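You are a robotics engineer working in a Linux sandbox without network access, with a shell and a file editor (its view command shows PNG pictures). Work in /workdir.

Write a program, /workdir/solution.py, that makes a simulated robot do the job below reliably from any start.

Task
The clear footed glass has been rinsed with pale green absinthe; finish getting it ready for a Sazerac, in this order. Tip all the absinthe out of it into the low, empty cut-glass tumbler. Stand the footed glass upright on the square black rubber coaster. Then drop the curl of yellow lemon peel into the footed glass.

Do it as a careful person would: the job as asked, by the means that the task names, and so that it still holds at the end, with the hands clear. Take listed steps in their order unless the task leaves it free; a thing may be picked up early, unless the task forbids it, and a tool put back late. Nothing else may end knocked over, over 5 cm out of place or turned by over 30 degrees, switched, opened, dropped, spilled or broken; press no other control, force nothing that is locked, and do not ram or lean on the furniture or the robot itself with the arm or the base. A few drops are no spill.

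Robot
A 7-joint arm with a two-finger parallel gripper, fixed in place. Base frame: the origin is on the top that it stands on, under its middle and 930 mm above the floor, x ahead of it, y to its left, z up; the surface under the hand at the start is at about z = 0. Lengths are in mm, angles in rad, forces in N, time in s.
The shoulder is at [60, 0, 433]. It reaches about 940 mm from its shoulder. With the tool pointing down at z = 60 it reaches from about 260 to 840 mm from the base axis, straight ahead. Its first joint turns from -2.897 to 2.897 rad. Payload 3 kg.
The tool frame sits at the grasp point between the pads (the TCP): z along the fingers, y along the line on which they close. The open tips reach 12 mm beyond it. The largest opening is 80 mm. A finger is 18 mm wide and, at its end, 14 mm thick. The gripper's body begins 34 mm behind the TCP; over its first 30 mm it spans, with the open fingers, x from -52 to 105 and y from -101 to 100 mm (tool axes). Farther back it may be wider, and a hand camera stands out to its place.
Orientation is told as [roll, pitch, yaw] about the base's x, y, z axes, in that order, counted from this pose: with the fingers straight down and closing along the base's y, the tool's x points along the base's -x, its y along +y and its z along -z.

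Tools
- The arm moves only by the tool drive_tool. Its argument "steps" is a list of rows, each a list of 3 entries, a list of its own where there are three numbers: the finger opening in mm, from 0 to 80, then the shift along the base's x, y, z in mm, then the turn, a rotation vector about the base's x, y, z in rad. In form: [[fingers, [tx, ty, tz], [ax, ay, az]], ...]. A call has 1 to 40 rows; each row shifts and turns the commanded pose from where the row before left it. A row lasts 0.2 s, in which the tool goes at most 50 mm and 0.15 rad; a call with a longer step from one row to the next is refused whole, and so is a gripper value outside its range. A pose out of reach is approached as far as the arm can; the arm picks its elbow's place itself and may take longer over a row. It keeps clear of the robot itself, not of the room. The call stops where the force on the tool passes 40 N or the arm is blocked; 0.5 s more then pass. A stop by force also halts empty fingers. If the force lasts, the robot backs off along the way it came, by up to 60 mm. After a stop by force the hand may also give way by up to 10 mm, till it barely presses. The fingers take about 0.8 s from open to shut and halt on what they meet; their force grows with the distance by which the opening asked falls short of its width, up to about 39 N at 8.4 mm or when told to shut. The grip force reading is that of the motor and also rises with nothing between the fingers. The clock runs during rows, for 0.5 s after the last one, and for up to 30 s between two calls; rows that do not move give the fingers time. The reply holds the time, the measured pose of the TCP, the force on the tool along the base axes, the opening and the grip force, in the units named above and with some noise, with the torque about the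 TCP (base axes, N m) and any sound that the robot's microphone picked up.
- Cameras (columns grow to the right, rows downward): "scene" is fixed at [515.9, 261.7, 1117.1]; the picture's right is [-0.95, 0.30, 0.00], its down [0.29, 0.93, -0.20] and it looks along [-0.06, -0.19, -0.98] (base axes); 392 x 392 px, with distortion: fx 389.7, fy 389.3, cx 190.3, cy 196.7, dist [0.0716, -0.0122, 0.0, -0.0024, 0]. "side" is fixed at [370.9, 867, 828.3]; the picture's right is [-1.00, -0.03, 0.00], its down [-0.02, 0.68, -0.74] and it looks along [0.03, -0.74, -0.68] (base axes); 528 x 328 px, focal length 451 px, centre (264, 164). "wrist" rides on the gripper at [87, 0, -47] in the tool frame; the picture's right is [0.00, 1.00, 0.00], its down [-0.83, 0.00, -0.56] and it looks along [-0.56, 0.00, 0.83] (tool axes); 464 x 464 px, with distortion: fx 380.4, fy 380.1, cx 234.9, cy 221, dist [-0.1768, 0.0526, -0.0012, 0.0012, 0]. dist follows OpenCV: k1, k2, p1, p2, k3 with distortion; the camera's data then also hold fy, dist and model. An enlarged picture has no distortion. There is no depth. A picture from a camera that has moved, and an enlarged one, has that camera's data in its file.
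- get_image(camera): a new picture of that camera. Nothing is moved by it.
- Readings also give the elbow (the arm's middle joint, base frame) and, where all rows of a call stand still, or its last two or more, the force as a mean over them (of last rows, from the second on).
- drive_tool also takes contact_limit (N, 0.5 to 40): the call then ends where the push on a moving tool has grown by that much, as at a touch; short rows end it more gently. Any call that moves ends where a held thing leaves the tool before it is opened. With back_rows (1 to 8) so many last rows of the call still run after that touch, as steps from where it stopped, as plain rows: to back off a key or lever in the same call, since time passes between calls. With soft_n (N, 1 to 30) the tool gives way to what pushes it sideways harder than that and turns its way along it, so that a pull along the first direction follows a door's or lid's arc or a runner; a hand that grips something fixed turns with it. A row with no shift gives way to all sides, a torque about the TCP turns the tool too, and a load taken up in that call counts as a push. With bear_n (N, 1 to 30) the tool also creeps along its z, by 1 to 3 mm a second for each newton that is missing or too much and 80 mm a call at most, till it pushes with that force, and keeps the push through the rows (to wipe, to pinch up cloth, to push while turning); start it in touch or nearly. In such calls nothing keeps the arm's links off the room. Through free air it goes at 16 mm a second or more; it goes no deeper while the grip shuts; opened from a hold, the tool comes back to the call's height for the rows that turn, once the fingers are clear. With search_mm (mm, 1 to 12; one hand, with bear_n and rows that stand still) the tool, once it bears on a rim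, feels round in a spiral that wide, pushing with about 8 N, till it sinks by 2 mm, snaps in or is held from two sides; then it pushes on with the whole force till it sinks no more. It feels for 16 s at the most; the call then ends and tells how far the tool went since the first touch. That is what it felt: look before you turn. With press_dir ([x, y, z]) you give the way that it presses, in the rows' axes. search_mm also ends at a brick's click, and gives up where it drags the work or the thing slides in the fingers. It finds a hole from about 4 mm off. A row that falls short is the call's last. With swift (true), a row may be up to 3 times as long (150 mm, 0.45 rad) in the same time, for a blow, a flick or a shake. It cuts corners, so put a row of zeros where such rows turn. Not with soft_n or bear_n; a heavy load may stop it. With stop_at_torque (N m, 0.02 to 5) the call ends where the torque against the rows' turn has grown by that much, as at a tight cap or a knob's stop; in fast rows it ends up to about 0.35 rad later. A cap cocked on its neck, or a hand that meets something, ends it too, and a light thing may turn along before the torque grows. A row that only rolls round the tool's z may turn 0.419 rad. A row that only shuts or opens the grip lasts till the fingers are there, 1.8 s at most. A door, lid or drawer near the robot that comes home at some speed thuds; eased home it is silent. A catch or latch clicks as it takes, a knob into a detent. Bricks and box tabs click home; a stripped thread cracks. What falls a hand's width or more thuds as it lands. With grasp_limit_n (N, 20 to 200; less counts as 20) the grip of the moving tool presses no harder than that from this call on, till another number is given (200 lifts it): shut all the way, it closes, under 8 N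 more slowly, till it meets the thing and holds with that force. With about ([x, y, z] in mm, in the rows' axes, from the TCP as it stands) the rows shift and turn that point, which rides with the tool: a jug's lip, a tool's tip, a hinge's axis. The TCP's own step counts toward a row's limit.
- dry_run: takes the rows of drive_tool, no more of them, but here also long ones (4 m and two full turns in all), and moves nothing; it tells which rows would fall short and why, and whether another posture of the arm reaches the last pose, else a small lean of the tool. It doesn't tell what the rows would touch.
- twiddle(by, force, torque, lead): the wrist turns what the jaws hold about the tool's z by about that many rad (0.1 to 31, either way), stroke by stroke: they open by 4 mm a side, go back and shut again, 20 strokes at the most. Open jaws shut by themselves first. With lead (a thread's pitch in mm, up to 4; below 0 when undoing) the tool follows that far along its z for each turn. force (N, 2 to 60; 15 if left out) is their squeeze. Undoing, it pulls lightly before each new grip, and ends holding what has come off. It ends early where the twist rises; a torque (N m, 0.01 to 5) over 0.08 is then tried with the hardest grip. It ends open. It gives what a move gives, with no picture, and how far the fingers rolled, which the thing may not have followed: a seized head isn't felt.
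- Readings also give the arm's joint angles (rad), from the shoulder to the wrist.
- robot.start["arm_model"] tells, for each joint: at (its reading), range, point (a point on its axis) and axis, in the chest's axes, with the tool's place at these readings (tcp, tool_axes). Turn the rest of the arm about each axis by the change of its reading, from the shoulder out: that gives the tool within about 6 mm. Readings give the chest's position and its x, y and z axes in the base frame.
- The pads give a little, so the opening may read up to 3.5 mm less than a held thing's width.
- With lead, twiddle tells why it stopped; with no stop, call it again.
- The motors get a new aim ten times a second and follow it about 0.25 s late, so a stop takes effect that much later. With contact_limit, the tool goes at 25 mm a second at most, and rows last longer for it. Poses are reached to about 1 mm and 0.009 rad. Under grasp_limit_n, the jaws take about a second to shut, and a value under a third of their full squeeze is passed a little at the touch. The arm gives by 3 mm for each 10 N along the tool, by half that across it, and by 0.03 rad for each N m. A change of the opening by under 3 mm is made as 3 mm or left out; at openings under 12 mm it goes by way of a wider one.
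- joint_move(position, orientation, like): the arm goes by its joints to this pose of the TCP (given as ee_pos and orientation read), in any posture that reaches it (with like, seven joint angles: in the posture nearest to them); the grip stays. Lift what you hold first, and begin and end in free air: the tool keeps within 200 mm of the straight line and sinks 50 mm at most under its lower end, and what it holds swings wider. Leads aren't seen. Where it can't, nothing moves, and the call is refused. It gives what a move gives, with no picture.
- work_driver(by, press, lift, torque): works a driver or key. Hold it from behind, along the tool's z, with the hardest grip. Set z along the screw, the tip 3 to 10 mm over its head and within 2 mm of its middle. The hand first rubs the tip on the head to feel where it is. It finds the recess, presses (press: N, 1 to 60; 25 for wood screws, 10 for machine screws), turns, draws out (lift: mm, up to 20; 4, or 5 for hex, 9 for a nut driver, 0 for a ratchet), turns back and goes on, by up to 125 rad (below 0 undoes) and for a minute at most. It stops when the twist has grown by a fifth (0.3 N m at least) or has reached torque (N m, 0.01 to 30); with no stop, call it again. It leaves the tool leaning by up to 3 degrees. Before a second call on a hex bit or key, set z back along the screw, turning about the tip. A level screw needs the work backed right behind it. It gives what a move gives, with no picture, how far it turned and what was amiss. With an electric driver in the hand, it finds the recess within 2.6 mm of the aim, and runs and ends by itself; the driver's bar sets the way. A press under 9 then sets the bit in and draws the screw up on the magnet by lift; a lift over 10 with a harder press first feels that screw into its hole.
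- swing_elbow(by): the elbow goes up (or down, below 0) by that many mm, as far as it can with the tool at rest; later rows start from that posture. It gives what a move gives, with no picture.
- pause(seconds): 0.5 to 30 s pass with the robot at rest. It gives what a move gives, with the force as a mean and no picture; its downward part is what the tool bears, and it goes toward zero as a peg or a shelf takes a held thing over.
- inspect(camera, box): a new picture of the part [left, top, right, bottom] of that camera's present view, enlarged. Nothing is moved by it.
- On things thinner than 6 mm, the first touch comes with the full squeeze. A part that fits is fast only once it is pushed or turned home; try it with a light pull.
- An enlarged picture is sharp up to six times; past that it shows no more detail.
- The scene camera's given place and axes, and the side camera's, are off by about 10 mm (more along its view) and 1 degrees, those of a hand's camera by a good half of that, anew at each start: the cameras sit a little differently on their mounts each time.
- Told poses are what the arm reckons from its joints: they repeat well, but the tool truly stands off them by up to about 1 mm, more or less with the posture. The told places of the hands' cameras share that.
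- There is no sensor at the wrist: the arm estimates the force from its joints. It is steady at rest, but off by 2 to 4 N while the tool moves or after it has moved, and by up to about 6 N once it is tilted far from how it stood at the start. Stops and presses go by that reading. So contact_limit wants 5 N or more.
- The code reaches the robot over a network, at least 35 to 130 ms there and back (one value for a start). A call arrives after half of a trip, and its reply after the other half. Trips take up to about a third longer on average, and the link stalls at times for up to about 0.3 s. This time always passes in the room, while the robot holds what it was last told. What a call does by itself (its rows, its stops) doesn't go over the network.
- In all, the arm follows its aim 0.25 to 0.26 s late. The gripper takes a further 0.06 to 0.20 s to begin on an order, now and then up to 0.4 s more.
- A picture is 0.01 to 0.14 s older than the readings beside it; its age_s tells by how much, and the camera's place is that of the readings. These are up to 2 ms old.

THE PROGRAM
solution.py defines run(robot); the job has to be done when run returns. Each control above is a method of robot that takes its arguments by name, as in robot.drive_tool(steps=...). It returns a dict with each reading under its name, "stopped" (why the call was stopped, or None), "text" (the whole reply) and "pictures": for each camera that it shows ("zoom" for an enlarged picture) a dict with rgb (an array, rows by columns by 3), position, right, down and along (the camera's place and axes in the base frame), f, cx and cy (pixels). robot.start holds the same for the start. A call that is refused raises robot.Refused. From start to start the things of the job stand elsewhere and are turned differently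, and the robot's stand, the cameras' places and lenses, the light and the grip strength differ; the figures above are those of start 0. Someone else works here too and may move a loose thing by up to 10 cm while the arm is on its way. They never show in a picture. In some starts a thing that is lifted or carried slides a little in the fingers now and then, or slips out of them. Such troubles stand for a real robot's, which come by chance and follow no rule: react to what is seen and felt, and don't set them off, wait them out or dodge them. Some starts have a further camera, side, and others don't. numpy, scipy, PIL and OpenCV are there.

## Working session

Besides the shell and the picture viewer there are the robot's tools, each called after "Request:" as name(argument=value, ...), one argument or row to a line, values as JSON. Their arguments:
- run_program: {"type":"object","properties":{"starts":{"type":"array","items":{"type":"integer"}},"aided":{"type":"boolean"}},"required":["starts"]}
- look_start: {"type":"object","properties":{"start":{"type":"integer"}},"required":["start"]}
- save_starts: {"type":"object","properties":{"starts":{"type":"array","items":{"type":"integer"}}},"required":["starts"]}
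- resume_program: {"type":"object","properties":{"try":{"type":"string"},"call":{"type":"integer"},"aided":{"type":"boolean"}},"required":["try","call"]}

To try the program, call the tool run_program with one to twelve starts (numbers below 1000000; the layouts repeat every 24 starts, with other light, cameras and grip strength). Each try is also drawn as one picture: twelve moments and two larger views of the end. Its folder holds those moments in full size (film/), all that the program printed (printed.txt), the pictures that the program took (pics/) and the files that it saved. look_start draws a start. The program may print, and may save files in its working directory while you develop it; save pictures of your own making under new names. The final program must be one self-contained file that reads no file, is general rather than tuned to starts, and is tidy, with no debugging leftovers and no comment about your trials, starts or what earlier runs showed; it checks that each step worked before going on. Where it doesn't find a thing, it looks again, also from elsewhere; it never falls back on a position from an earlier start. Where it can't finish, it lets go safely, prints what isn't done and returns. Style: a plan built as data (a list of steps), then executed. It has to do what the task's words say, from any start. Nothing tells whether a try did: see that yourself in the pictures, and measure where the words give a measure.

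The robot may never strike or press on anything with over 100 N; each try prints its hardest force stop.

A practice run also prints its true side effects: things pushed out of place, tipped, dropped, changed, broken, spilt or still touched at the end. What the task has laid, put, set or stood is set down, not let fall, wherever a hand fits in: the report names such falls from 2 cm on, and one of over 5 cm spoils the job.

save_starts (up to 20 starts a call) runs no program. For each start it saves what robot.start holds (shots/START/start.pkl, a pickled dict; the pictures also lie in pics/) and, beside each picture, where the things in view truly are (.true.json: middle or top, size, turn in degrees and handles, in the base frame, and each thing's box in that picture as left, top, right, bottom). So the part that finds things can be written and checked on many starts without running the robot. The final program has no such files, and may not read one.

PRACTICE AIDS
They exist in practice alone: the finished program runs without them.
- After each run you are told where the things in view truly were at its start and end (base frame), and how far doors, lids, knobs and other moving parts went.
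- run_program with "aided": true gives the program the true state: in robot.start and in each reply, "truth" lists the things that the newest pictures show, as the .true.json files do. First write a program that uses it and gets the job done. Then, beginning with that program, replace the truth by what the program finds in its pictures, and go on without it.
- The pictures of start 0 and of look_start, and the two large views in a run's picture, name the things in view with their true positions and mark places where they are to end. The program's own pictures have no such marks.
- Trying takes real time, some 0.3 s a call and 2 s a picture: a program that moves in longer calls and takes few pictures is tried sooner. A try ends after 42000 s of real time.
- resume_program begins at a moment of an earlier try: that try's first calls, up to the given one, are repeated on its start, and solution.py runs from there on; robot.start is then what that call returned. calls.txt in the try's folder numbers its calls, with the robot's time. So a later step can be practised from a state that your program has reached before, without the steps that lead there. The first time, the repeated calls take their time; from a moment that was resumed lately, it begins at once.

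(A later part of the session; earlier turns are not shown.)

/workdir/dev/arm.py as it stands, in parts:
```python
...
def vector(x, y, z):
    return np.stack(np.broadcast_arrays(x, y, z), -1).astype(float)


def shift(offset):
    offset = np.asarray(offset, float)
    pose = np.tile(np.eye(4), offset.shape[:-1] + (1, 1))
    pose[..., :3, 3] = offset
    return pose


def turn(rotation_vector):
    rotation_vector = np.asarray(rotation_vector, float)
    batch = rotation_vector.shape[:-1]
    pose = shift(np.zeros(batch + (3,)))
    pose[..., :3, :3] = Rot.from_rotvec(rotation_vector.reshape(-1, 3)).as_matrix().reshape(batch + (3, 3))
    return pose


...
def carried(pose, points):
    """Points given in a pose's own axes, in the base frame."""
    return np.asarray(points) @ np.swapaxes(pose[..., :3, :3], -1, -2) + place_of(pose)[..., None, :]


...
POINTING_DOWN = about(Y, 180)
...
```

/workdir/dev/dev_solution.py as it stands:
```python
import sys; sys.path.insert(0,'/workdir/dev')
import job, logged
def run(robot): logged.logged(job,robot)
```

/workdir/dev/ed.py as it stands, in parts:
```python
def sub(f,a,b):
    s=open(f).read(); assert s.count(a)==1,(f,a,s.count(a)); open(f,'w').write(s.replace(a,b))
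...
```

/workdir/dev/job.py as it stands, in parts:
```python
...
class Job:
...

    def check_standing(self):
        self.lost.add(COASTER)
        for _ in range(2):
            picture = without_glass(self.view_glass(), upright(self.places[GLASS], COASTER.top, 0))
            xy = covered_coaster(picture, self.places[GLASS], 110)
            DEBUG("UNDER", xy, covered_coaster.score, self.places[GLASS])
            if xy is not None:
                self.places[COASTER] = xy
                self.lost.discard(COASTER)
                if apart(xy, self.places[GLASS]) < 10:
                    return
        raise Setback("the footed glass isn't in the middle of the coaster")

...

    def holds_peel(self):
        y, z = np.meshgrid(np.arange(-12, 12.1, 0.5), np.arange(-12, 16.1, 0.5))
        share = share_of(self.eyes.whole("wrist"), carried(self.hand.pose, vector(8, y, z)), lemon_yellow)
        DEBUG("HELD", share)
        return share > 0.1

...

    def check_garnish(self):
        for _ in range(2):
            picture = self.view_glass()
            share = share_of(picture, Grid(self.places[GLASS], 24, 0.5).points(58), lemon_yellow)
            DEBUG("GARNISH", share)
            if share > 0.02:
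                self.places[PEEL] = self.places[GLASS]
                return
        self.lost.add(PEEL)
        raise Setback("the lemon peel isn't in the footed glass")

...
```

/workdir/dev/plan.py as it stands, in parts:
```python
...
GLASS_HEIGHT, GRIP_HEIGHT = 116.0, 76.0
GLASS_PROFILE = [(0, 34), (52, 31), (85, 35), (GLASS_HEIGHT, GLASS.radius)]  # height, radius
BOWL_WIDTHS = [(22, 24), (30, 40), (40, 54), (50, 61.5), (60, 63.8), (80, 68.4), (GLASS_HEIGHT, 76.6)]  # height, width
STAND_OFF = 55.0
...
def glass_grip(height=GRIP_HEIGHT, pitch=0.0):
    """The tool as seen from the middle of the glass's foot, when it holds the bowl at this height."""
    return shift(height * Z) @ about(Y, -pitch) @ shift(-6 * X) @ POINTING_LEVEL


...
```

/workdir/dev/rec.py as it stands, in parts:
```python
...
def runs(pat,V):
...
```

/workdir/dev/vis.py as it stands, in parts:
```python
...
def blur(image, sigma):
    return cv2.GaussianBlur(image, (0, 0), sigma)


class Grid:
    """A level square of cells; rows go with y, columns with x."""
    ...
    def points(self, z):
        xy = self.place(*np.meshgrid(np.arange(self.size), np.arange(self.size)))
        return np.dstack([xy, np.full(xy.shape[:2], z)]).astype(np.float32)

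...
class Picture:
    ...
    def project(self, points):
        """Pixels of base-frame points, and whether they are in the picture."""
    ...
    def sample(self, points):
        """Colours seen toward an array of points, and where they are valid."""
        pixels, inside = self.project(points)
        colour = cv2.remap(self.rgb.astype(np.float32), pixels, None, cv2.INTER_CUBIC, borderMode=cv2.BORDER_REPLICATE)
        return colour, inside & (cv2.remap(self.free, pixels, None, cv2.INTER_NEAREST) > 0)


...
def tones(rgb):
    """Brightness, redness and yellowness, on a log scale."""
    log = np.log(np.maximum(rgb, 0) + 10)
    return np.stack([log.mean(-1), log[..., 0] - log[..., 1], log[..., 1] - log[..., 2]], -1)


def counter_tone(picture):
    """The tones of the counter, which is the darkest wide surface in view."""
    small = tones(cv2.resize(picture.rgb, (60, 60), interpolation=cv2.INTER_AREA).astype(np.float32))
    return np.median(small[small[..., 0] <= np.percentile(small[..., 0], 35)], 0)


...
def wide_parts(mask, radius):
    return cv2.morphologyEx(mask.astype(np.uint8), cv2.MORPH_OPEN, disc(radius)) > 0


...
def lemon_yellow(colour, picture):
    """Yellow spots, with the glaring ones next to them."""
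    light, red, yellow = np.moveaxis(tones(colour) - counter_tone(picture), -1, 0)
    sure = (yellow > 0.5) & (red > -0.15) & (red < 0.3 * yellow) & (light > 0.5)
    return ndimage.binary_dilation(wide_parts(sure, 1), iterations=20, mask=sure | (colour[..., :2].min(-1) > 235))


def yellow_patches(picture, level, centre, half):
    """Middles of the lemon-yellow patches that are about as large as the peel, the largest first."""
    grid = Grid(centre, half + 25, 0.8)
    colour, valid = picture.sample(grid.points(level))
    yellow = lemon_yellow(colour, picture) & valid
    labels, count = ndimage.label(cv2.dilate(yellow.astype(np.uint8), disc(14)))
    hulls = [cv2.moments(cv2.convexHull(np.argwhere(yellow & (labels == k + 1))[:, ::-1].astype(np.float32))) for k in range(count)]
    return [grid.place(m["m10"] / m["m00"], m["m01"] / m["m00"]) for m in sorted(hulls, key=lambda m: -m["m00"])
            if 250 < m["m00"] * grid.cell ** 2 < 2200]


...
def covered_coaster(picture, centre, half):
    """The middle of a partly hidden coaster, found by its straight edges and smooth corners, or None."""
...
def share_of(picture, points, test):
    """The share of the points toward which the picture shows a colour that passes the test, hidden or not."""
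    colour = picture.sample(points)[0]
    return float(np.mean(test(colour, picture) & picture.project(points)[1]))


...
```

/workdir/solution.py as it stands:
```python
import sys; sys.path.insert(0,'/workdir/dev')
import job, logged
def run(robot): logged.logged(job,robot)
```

```bash
cd /workdir; cat dev/logged.py dev/rec.py dev/sc.sh dev/grips.py dev/show.py dev/ed.py; ls runs; nproc
```

```text
"""Development wrapper: runs job.run and logs every call, with the truth where the run is aided."""
import sys, pickle, time, traceback, re, os
import numpy as np
NAMES={'footed glass':'G','cut-glass tumbler':'T','rubber coaster':'C','lemon peel':'P','mixing glass':'M'}
class Spy:
    def __init__(s,robot): s.r=robot; s.start=robot.start; s.Refused=robot.Refused; s.calls=[]; s.known={}; s.job=None; s.note(robot.start,'start',{})
    def __getattr__(s,name):
        def call(**k):
            r=getattr(s.r,name)(**k); s.note(r,name,k); return r
        return call
    def note(s,r,name,k):
        who=[f.name for f in traceback.extract_stack() if f.filename.endswith(('job.py','solution.py')) and f.name not in('run','<lambda>','carry_out','<genexpr>')]
        pics={c:p for c,p in r.get('pictures',{}).items()}
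        s.calls.append(dict(name=name,args=k,who=who,**{**r,'pictures':pics}))
        tr=''
        for t in r.get('truth',[]):
            n=NAMES.get(t['name'])
            if n:
                v=np.r_[t['centre'],t.get('tilt',0)]
                if n not in s.known or np.abs(v-s.known[n]).max()>1.5: tr+=f" {n}={v.round().astype(int).tolist()}"; s.known[n]=v
        if 'ee_pos' in r and name not in('get_image','inspect') or tr:
            print(len(s.calls)-1,name,'/'.join(who[-2:]),r.get('time'),np.round(r.get('ee_pos',[])).tolist(),r.get('grip_width'),r.get('finger_force'),r.get('contact_force'),(r.get('stopped') or '')[:70],tr,flush=True)
def logged(module,robot):
    np.set_printoptions(precision=2,suppress=True,linewidth=170)
    out=sys.stdout; sys.stdout=open('log.txt','w'); spy=Spy(robot); t=time.process_time(); jobs=[]
    init=module.Job.__init__
    def keep(self,r): init(self,r); jobs.append(self)
    module.Job.__init__=keep
    try: module.run(spy)
    except Exception: traceback.print_exc(file=sys.stdout); print(traceback.format_exc()[-400:],file=out)
    finally:
        j=jobs[0]; print('cpu',time.process_time()-t,{k.name:v for k,v in j.places.items()}); sys.stdout.flush()
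        pickle.dump(dict(calls=spy.calls,mounts=j.eyes.mounts,heights=None if j.room.field is None else ((j.room.field<0).sum(-1)*6).astype(np.int16),grid=j.room.grid and (j.room.grid.corner,j.room.grid.cell)),open('d.pkl','wb'))
        sys.stdout=out
        for l in open('log.txt'):
            if re.match(r'Setback|Not done',l): print(l.strip().replace('Setback in the step','')[:170])
"""Recorded runs as lists of calls with Picture objects and the truth known at each call."""
import sys; sys.path.insert(0,'/workdir/dev')
import glob,pickle,numpy as np
np.set_printoptions(precision=1,suppress=True,linewidth=170)
NAMES={'footed glass':'G','cut-glass tumbler':'T','rubber coaster':'C','lemon peel':'P','mixing glass':'M'}
def runs(pat,V):
    for f in sorted(glob.glob('/workdir/runs/'+pat),key=lambda f:(int(f.split('start')[1]),f)):
        try: D=pickle.load(open(f+'/d.pkl','rb'))
        except FileNotFoundError: continue
        T={}; state={}
        for i,c in enumerate(D['calls']):
            T={**T,**{NAMES[t['name']]:t for t in c.get('truth',[]) if t['name'] in NAMES}}; c['T']=T; c['i']=i
            if 'ee_pos' in c: state={k:c[k] for k in('ee_pos','orientation','grip_width','finger_force','joint angles')}
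            c.update(state); cam=c['args'].get('camera'); c['cam']=cam
            c['pic']=V.Picture(list(c['pictures'].values())[0],D['mounts'][cam]) if cam else None
        yield int(f.split('start')[1]),D
for d in /workdir/runs/$1; do echo ${d##*start} $(grep -h -E "^(POOL|UNDER|HELD|GARNISH|TOUCH|READY|PITCH)" $d/log.txt | python3 -c "
import sys,re
for l in sys.stdin:
    w=l.split()[0]; n=[float(x) for x in re.findall(r'-?\d+\.?\d*',l)]
    print({'POOL':lambda:'pool%.2f'%n[0],'UNDER':lambda:'under%.2f'%(n[2] if len(n)>3 else n[0]),'HELD':lambda:'held%.2f'%n[0],'GARNISH':lambda:'garn%.2f'%n[0],'TOUCH':lambda:'touch%.1f'%n[2],'READY':lambda:'ready%.2f'%n[-1],'PITCH':lambda:'p(%.0f,%.0f,%.2f)'%(n[0],n[1],n[-1])}[w](),end=' ')
") $(grep ROUTE $d/log.txt | sed -E 's/ROUTE ([0-9]+).*float64\(([0-9]+).*/\1:\2/'); done
"""python3 dev/grips.py runglob: true glass pose in the tool frame at each in-hand moment, moves of things, RIM fits"""
import sys; sys.path.insert(0,'/workdir/dev')
from plan import *; import pickle,glob,re
for f in sorted(glob.glob('/workdir/runs/'+sys.argv[1]),key=lambda f:int(f.split('start')[1])):
    D=pickle.load(open(f+'/d.pkl','rb')); out=[]; was=None; held=False; pl={}
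    for i,c in enumerate(D['calls']):
        T={t['name']:t for t in c.get('truth',[])}
        for k in('cut-glass tumbler','rubber coaster','mixing glass','footed glass','lemon peel'):
            if k in T:
                p=np.array(T[k]['centre'])
                if k in pl and np.linalg.norm(p-pl[k])>8 and np.linalg.norm(p-np.array(c.get('ee_pos',p+500)))>40 and abs(p[2]-pl[k][2])<5: out.append(f"\n   MOVED {k} at {i} {c['who']} {pl[k]}->{p} tcp {c.get('ee_pos')}\n")
                pl[k]=p
        if c['name'] not in('drive_tool','pause') or 'footed glass' not in T: continue
        tool=shift(c['ee_pos'])@turn(Rot.from_euler('xyz',c['orientation']).as_rotvec())@POINTING_DOWN; G=T['footed glass']
        g=tool@np.linalg.inv(glass_grip()); d=carried(np.linalg.inv(g),[G['centre']])[0]-[0,0,58]
        if np.linalg.norm(d)<30: out.append(f"{c['who'][0][:3]}({d[0]:.0f},{d[1]:.0f},{d[2]:.0f},t{G['tilt']-np.degrees(np.arccos(min(g[2,2],1))):.0f},w{c['grip_width']:.1f})")
    print(f.split('start')[1],*out)
"""python3 dev/show.py run from to [size] [gamma]: montage of the pictures of those calls"""
import sys,pickle,cv2,numpy as np,glob
D=pickle.load(open(glob.glob(f'/workdir/runs/{sys.argv[1]}')[0]+'/d.pkl','rb')); a,b=int(sys.argv[2]),int(sys.argv[3]); n=int(sys.argv[4]) if len(sys.argv)>4 else 300; g=float(sys.argv[5]) if len(sys.argv)>5 else .75
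ims=[]
for i,c in enumerate(D['calls']):
    if a<=i<=b:
        for k,p in c['pictures'].items():
            im=cv2.resize((255*(p['rgb']/255)**g).astype(np.uint8),(n,n),interpolation=cv2.INTER_AREA); cv2.putText(im,f"{i} {c['args'].get('camera')} {c['who'][0][:14]}",(3,14),0,.45,(0,255,255)); ims.append(im)
w=min(len(ims),1500//n)
while len(ims)%w: ims.append(ims[0]*0)
cv2.imwrite('/workdir/pics/m.png',np.vstack([np.hstack(ims[i:i+w]) for i in range(0,len(ims),w)])[...,::-1])
def sub(f,a,b):
    s=open(f).read(); assert s.count(a)==1,(f,a,s.count(a)); open(f,'w').write(s.replace(a,b))
def between(f,a,b,new):
    s=open(f).read(); assert s.count(a)==1,(f,a,s.count(a)); i=s.index(a); j=s.index(b,i); open(f,'w').write(s[:i]+new+s[j:])
003_start0
004_start12
005_start12
006_start0
006_start11
006_start2
006_start4
007_start25
007_start27
007_start29
007_start30
007_start31
007_start32
007_start33
007_start34
007_start36
007_start37
008_start1
008_start25
008_start49
008_start73
009_start105
009_start129
009_start33
009_start57
009_start81
010_start14
011_start0
011_start1
011_start3
011_start4
011_start5
011_start6
011_start7
011_start8
012_start10
012_start2
012_start8
012_start9
013_start10
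013_start13
013_start15
013_start2
013_start8
013_start9
2
```

```bash
cd /workdir; cat > dev/t3.py <<'E'
import sys; sys.path.insert(0,'/workdir/dev')
import plan as V; from plan import *; from rec import runs
held=[];garn=[]
for s,D in runs(sys.argv[1],V):
    for c in D['calls']:
        if c['pic'] is None or c['cam']!='wrist': continue
        tool=shift(c['ee_pos'])@turn(Rot.from_euler('xyz',c['orientation']).as_rotvec())@POINTING_DOWN
        w=c['who']
        if 'holds_peel' in w:
            y,z=np.meshgrid(np.arange(-25,25,0.3),np.arange(-25,25,0.3))
            im=c['pic'].sample(carried(tool,vector(8,y,z)))[0].clip(0,255).astype(np.uint8); cv2.putText(im,f"{s}",(2,12),0,.45,(0,255,255)); held.append(im)
        if 'check_garnish' in w and c['name']=='inspect' and 'G' in c['T']:
            im=c['pic'].sample(Grid(c['T']['G']['centre'],50,0.6).points(58))[0].clip(0,255).astype(np.uint8); cv2.putText(im,f"{s}",(2,12),0,.45,(0,255,255)); garn.append(im)
ims=held+garn
ims=[cv2.resize(i,(167,167)) for i in ims]
while len(ims)%9: ims.append(ims[0]*0)
cv2.imwrite('/workdir/pics/m.png',np.vstack([np.hstack(ims[i:i+9]) for i in range(0,len(ims),9)])[...,::-1])
E
python3 dev/t3.py '01[013]_*'
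```

```text
(no output)
```

View /workdir/pics/m.png

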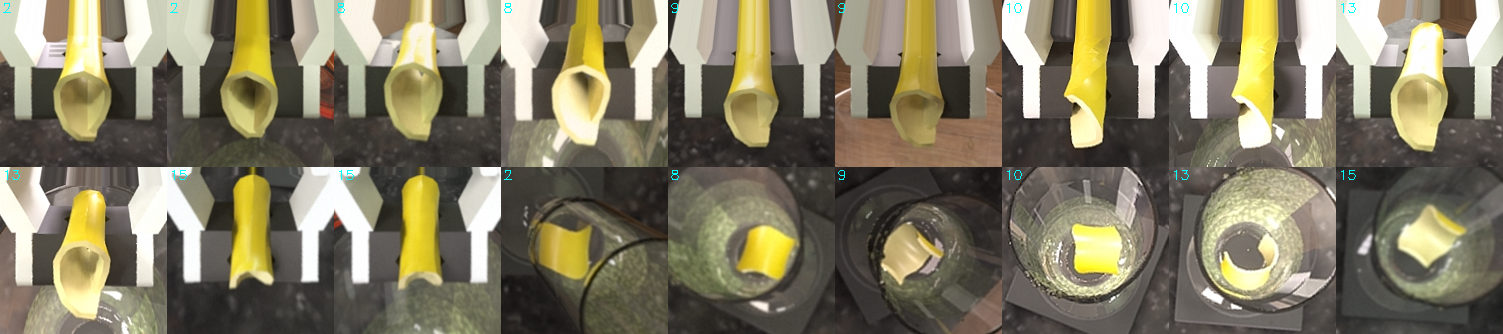

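```bash
cd /workdir; cat > dev/t4.py <<'E'
import sys; sys.path.insert(0,'/workdir/dev')
import plan as V; from plan import *; from rec import runs
def pale(colour,picture):
    light, red, yellow = np.moveaxis(tones(blur(colour,1.0)) - counter_tone(picture), -1, 0)
    return (light>0.6)&(yellow>0.12)&(red>-0.02)&(red<0.4*yellow)
ims=[]
for s,D in runs(sys.argv[1],V):
    out=[]
    for c in D['calls']:
        if c['pic'] is None or c['cam']!='wrist': continue
        tool=shift(c['ee_pos'])@turn(Rot.from_euler('xyz',c['orientation']).as_rotvec())@POINTING_DOWN
        w=c['who']
        if 'holds_peel' in w:
            y,z=np.meshgrid(np.arange(-12,12.1,0.5),np.arange(-12,16.1,0.5)); p=carried(tool,vector(8,y,z))
            out.append('held %.2f/%.2f'%(share_of(c['pic'],p,lemon_yellow),share_of(c['pic'],p,pale)))
        if ('check_garnish' in w or 'check_standing' in w) and c['name']=='inspect' and 'G' in c['T']:
            p=Grid(c['T']['G']['centre'],26,0.5).points(58)
            full=c['T']['P']['centre'][2]>35
            out.append('%s %.3f/%.3f'%('garn' if full else 'EMPTY',share_of(c['pic'],p,lemon_yellow),share_of(c['pic'],p,lambda a,b:wide_parts(pale(a,b),2))))
            col=c['pic'].sample(p)[0]; m=wide_parts(pale(col,c['pic']),2); im=col.clip(0,255).astype(np.uint8); im2=im.copy(); im2[m]=(255,0,0); cv2.putText(im,f"{s}",(2,12),0,.45,(0,255,255)); ims.append(np.hstack([im,im2]))
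    print(s,*out)
while len(ims)%7: ims.append(ims[0]*0)
cv2.imwrite('/workdir/pics/m.png',np.vstack([np.hstack(ims[i:i+7]) for i in range(0,len(ims),7)])[...,::-1])
E
python3 dev/t4.py '01[013]_*'
```

```text
0
1
2 EMPTY 0.000/0.000 held 0.19/0.29 held 0.24/0.41 garn 0.302/0.345 garn 0.273/0.325
3
4
5
6
7
8
8 EMPTY 0.000/0.042 held 0.12/0.36 held 0.21/0.46 garn 0.271/0.311 garn 0.274/0.377
9 EMPTY 0.000/0.010 held 0.18/0.47 held 0.21/0.42 garn 0.020/0.310 garn 0.057/0.329
10 EMPTY 0.000/0.009 held 0.40/0.40 held 0.41/0.16 garn 0.280/0.025 garn 0.279/0.021
13 EMPTY 0.000/0.017 held 0.15/0.36 held 0.18/0.44 garn 0.073/0.080 garn 0.057/0.035
14
15 EMPTY 0.000/0.016 held 0.28/0.35 held 0.30/0.43 garn 0.027/0.333 garn 0.049/0.309
```

View /workdir/pics/m.png

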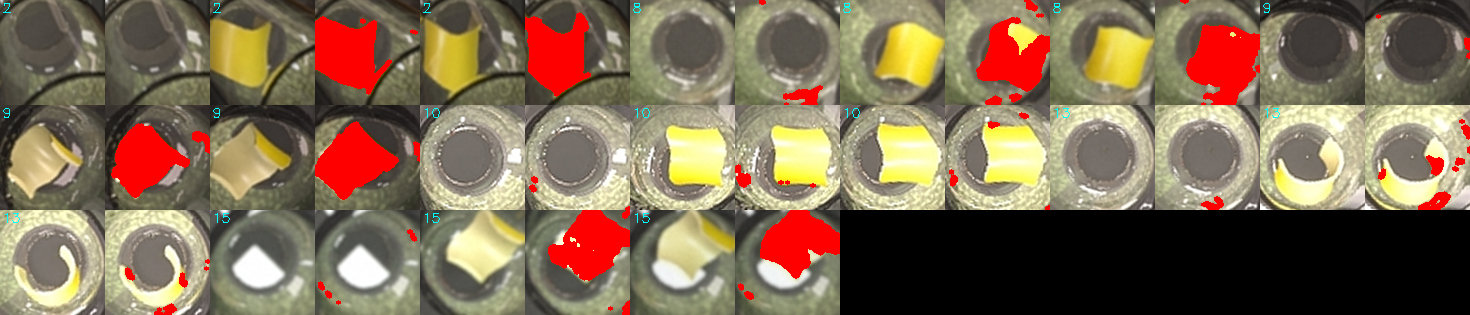

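```bash
cd /workdir; cat > /tmp/e.py <<'E'
import sys; sys.path.insert(0,'/workdir/dev')
from ed import *
sub('dev/vis.py','''def yellow_patches(''','''def peel_coloured(colour, picture):
    """Spots with the colour of the peel's skin, and wide patches with that of its paler inside."""
    light, red, yellow = np.moveaxis(tones(blur(colour, 1)) - counter_tone(picture), -1, 0)
    pith = (light > 0.6) & (yellow > 0.12) & (red > -0.02) & (red < 0.4 * yellow)
    return wide_parts(pith, 8) | lemon_yellow(colour, picture)


def yellow_patches(''')
E
python3 /tmp/e.py
cat > dev/t4.py <<'E'
import sys; sys.path.insert(0,'/workdir/dev')
import body as V; from body import *; from rec import runs
for s,D in runs(sys.argv[1],V):
    out=[]
    for c in D['calls']:
        if c['pic'] is None or c['cam']!='wrist': continue
        tool=shift(c['ee_pos'])@turn(Rot.from_euler('xyz',c['orientation']).as_rotvec())@POINTING_DOWN
        w=c['who']
        if 'holds_peel' in w:
            y,z=np.meshgrid(np.arange(-12,12.1,0.5),np.arange(-12,16.1,0.5)); p=carried(tool,vector(8,y,z))
            out.append('held %.2f'%(share_of(c['pic'],p,peel_coloured)))
        if ('check_garnish' in w or 'check_standing' in w) and c['name']=='inspect' and 'G' in c['T']:
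            p=Grid(c['T']['G']['centre'],26,0.5).points(58)
            full=c['T']['P']['centre'][2]>35
            out.append('%s %.3f'%('garn' if full else 'EMPTY',share_of(c['pic'],p,peel_coloured)))
        if ('tip_glass' in w and 'check_grip' in w) or 'check_empty' in w:
            angle, z = np.meshgrid(np.radians(np.arange(-40, 41, 2)), np.arange(52, 90))
            g=tool@np.linalg.inv(glass_grip())
            out.append('pool(t%.0f) %.2f'%(np.degrees(np.arccos(min(1,g[2,2]))),share_of(c['pic'], carried(g, vector(30 * np.cos(angle), 30 * np.sin(angle), z)), deep_green)))
        if c['name']=='inspect' and 'survey' in w and 'C' in c['T']:
            C=np.array(c['T']['C']['centre']); px,ins=c['pic'].project(C)
            if np.abs(px-c['pic'].rgb.shape[0]/2).max()<80:
                xy=covered_coaster(c['pic'],C[:2]+[50,-40],110); out.append('cc %.2f %s'%(covered_coaster.score,None if xy is None else (xy-C[:2]).round()))
    print(s,*out)
E
python3 dev/t4.py '013_*'; python3 dev/grips.py '01[13]_*'
```

```text
2 cc 0.80 [ 0. -1.] pool(t0) 0.00 pool(t40) 0.28 pool(t40) 0.00 EMPTY 0.000 held 0.19 held 0.25 garn 0.325 garn 0.303
8 cc 0.99 [1. 0.] pool(t0) 0.00 pool(t40) 0.23 pool(t41) 0.00 EMPTY 0.000 held 0.21 held 0.29 garn 0.313 garn 0.352
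9 cc 1.01 [0. 1.] pool(t0) 0.00 pool(t40) 0.28 pool(t40) 0.00 EMPTY 0.000 held 0.45 held 0.38 garn 0.277 garn 0.314
10 cc 0.96 [0. 1.] pool(t0) 0.00 pool(t40) 0.24 pool(t40) 0.00 EMPTY 0.000 held 0.41 held 0.41 garn 0.280 garn 0.279
13 cc 0.98 [-2.  1.] pool(t0) 0.00 pool(t40) 0.43 pool(t40) 0.00 EMPTY 0.000 held 0.45 held 0.22 garn 0.073 garn 0.057
15 cc 0.86 [0. 0.] pool(t0) 0.00 pool(t40) 0.45 pool(t40) 0.00 EMPTY 0.000 held 0.31 held 0.33 garn 0.302 garn 0.294
0 tak(-1,-2,0,t-0,w80.2) tak(-2,-0,0,t-0,w69.2) tak(-1,-2,-2,t5,w69.9) car(-2,-0,1,t-0,w69.2) tip(-2,-1,0,t0,w69.2) tip(-2,-1,1,t0,w69.2) tip(-2,-0,-0,t0,w68.8) tip(-2,0,0,t0,w68.8) tip(-2,-1,1,t-0,w68.8) car(-1,-1,1,t-1,w68.8) set(-2,-1,1,t-0,w68.8) set(-2,-1,-0,t-1,w68.8) set(-4,-6,-0,t-2,w79.8)
1
2 tak(-3,-2,0,t-0,w80.1) tak(-3,-1,0,t-0,w68.4) tak(-3,-1,0,t1,w68.4) car(-3,0,1,t-0,w68.4) tip(-2,1,0,t0,w68.4) tip(-2,0,1,t0,w68.4) tip(-3,0,1,t-0,w68.4) tip(-3,-0,1,t1,w68.4) tip(-2,1,1,t-0,w68.4) che(-2,1,1,t-0,w68.4) sta(-2,-0,1,t-0,w68.4) sta(-2,-0,1,t-0,w68.4) sta(-2,-0,1,t-0,w68.4) sta(-2,-1,0,t-0,w68.4) sta(-2,-1,0,t-0,w80.1)
3 tak(-2,0,1,t-0,w80.1) tak(-3,-1,0,t-0,w68.4) tak(-3,0,1,t-0,w68.4) car(-3,-0,1,t0,w68.4) tip(-3,-0,0,t-0,w68.4) tip(-3,-0,1,t-0,w68.4) tip(-3,1,1,t-0,w68.4) tip(-3,0,1,t-0,w68.4) tip(-3,-0,0,t0,w68.4) car(-3,0,0,t-0,w68.4) set(-3,1,0,t0,w68.4) set(-3,0,0,t-1,w68.4) set(0,1,-2,t-5,w80.1)
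4 tak(-1,-0,1,t-0,w80.0) tak(-1,-0,1,t-0,w69.0) tak(-2,1,3,t1,w68.3) car(-2,0,3,t-1,w68.3) tip(-2,0,3,t-1,w68.3) tip(-2,1,4,t-1,w68.3) tip(-1,1,10,t-5,w67.0) tip(-1,1,9,t-5,w67.0) tip(-1,2,9,t1,w67.0) car(-2,2,8,t4,w67.0) set(-2,0,10,t1,w66.6) set(-2,0,10,t1,w66.6) set(-2,-6,10,t1,w79.5)
5 tak(-1,1,0,t-0,w79.9) tak(-1,0,1,t-0,w68.4) tak(-1,0,0,t-0,w68.4) car(-1,-0,1,t0,w68.4) tip(-1,1,1,t-0,w68.4) tip(-0,-0,0,t-0,w68.4) tip(-1,-0,1,t-1,w68.4) tip(-1,-1,1,t-1,w68.4) tip(-1,-0,1,t0,w68.4) car(-1,0,1,t0,w68.4) set(-1,-0,1,t0,w68.4) set(-1,0,1,t-1,w68.4) set(-0,1,0,t-1,w79.9)
6 tak(-1,1,0,t-0,w80.0) tak(-1,0,0,t-0,w67.7) tak(-1,-0,0,t-0,w67.7) car(-1,-0,1,t0,w67.7) tip(-1,0,-0,t-0,w67.7) tip(-1,-0,-0,t0,w67.7) tip(-1,1,1,t-0,w67.7) tip(-1,1,1,t-0,w67.7) tip(-2,-0,0,t0,w67.5) car(-2,0,-0,t0,w67.5) set(-1,-0,0,t0,w67.5) set(-1,-0,0,t0,w67.5) set(-2,1,-1,t-1,w79.5)
7 tak(-1,0,0,t-0,w80.0) tak(-2,0,0,t-0,w68.9) tak(-2,-0,1,t-0,w68.9) car(-2,-1,0,t-1,w68.9) tip(-2,-0,0,t-0,w68.9) tip(-2,-0,-0,t0,w68.9) tip(-1,0,0,t-0,w68.7) tip(-2,-0,0,t0,w68.7) tip(-2,-0,1,t-1,w68.7) car(-2,-0,0,t1,w68.7) set(-2,-0,0,t1,w68.7) set(-3,0,0,t-1,w68.7) set(-2,-0,0,t-1,w79.8)
8 tak(-3,-2,0,t-0,w79.9) tak(-3,-0,0,t-0,w68.5) tak(-2,-0,0,t1,w68.5) car(-2,-0,1,t-1,w68.5) tip(-2,-1,1,t-0,w68.5) tip(-2,-1,2,t-0,w68.5) tip(-2,-0,2,t-1,w68.5) tip(-2,-0,2,t-1,w68.5) tip(-2,-1,1,t-1,w68.5)
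8 tak(-1,1,1,t-0,w79.9) tak(-2,1,0,t-0,w68.6) tak(-2,0,1,t1,w68.6) car(-1,-1,1,t1,w68.6) tip(-1,-1,2,t-0,w68.6) tip(-1,0,2,t0,w68.5) tip(-1,-0,2,t-0,w68.5) tip(-1,-0,2,t-0,w68.5) tip(-0,-0,1,t-1,w68.5) che(-1,-1,1,t1,w68.5) sta(-1,-0,1,t1,w68.5) sta(-1,-0,1,t-0,w68.5) sta(-1,-1,1,t1,w68.5) sta(-1,-0,1,t-0,w68.5) sta(-1,-1,1,t-0,w79.5)
9 tak(-1,1,1,t-0,w80.0) tak(-1,1,1,t-0,w68.8) tak(-0,1,1,t-0,w68.8) car(-0,0,1,t-0,w68.8) tip(-0,0,2,t-0,w68.8) tip(-1,-1,2,t0,w68.8) tip(-1,0,2,t0,w68.8) tip(-1,-0,2,t0,w68.8) tip(-0,0,2,t-0,w68.8) che(0,0,2,t-0,w68.8) sta(0,0,1,t-0,w68.8) sta(0,1,1,t-0,w68.8) sta(-0,1,1,t-0,w68.8) sta(-0,0,1,t-0,w68.8) sta(-0,0,1,t-0,w80.0)
10 tak(-1,-0,0,t-0,w79.9) tak(-1,-0,1,t-0,w68.6) tak(-1,-0,1,t-0,w68.6) car(1,-0,3,t1,w67.7) tip(1,-0,3,t0,w67.7) tip(4,-0,8,t-4,w66.3) tip(4,1,8,t-4,w66.3) tip(4,1,8,t-4,w66.3) tip(4,0,9,t-7,w66.3) che(4,0,8,t7,w66.3) sta(4,1,8,t6,w66.3) sta(4,1,8,t7,w66.3) sta(4,-0,10,t5,w65.7) sta(4,0,9,t5,w65.7) sta(3,0,6,t-0,w79.9)
13 tak(4,2,0,t-0,w80.0) tak(4,1,0,t-0,w67.8) tak(4,1,1,t-0,w67.8) car(4,1,0,t-0,w67.8) tip(3,0,1,t0,w67.8) tip(4,-1,1,t-0,w67.6) tip(4,-1,1,t0,w67.6) tip(3,-1,1,t0,w67.6) tip(4,-0,1,t-1,w67.6) che(4,1,0,t-1,w67.6) sta(3,1,1,t-0,w67.6) sta(3,1,1,t-0,w67.6) sta(3,1,0,t-0,w67.6) sta(3,1,0,t-0,w67.6) sta(3,1,0,t-0,w79.6)
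15 tak(-1,1,-1,t-0,w80.0) tak(-0,1,-1,t-0,w68.6) tak(-0,-1,-0,t-0,w68.6) car(0,1,1,t1,w67.9) tip(1,1,1,t1,w67.9) tip(2,1,4,t-3,w67.1) tip(3,1,3,t-3,w67.1) tip(3,1,3,t-3,w67.1) tip(3,-0,7,t-4,w66.3) che(4,0,7,t4,w66.3) sta(3,-0,9,t2,w65.5) sta(3,-0,9,t2,w65.5) sta(3,-0,9,t2,w65.5) sta(2,-0,9,t1,w65.5) sta(1,6,8,t-0,w80.0)
```

```bash
cd /workdir; cat > /tmp/e.py <<'E'
import sys; sys.path.insert(0,'/workdir/dev')
from ed import *
sub('dev/plan.py','[(22, 24), (30, 40), (40, 54), (50, 61.5), (60, 63.8), (80, 68.4), (GLASS_HEIGHT, 76.6)]','[(22, 24), (30, 40), (40, 53), (50, 59.5), (80, 68.5), (GLASS_HEIGHT, 76.6)]')
sub('dev/job.py','vector(8, y, z)), lemon_yellow)','vector(8, y, z)), peel_coloured)')
sub('dev/job.py','return share > 0.1','return share > 0.05')
sub('dev/job.py','Grid(self.places[GLASS], 24, 0.5).points(58), lemon_yellow)','Grid(self.places[GLASS], 26, 0.5).points(58), peel_coloured)')
sub('dev/job.py','if share > 0.02:','if share > 0.015:')
E
python3 /tmp/e.py; cp dev/dev_solution.py solution.py
```

```text
(no output)
```

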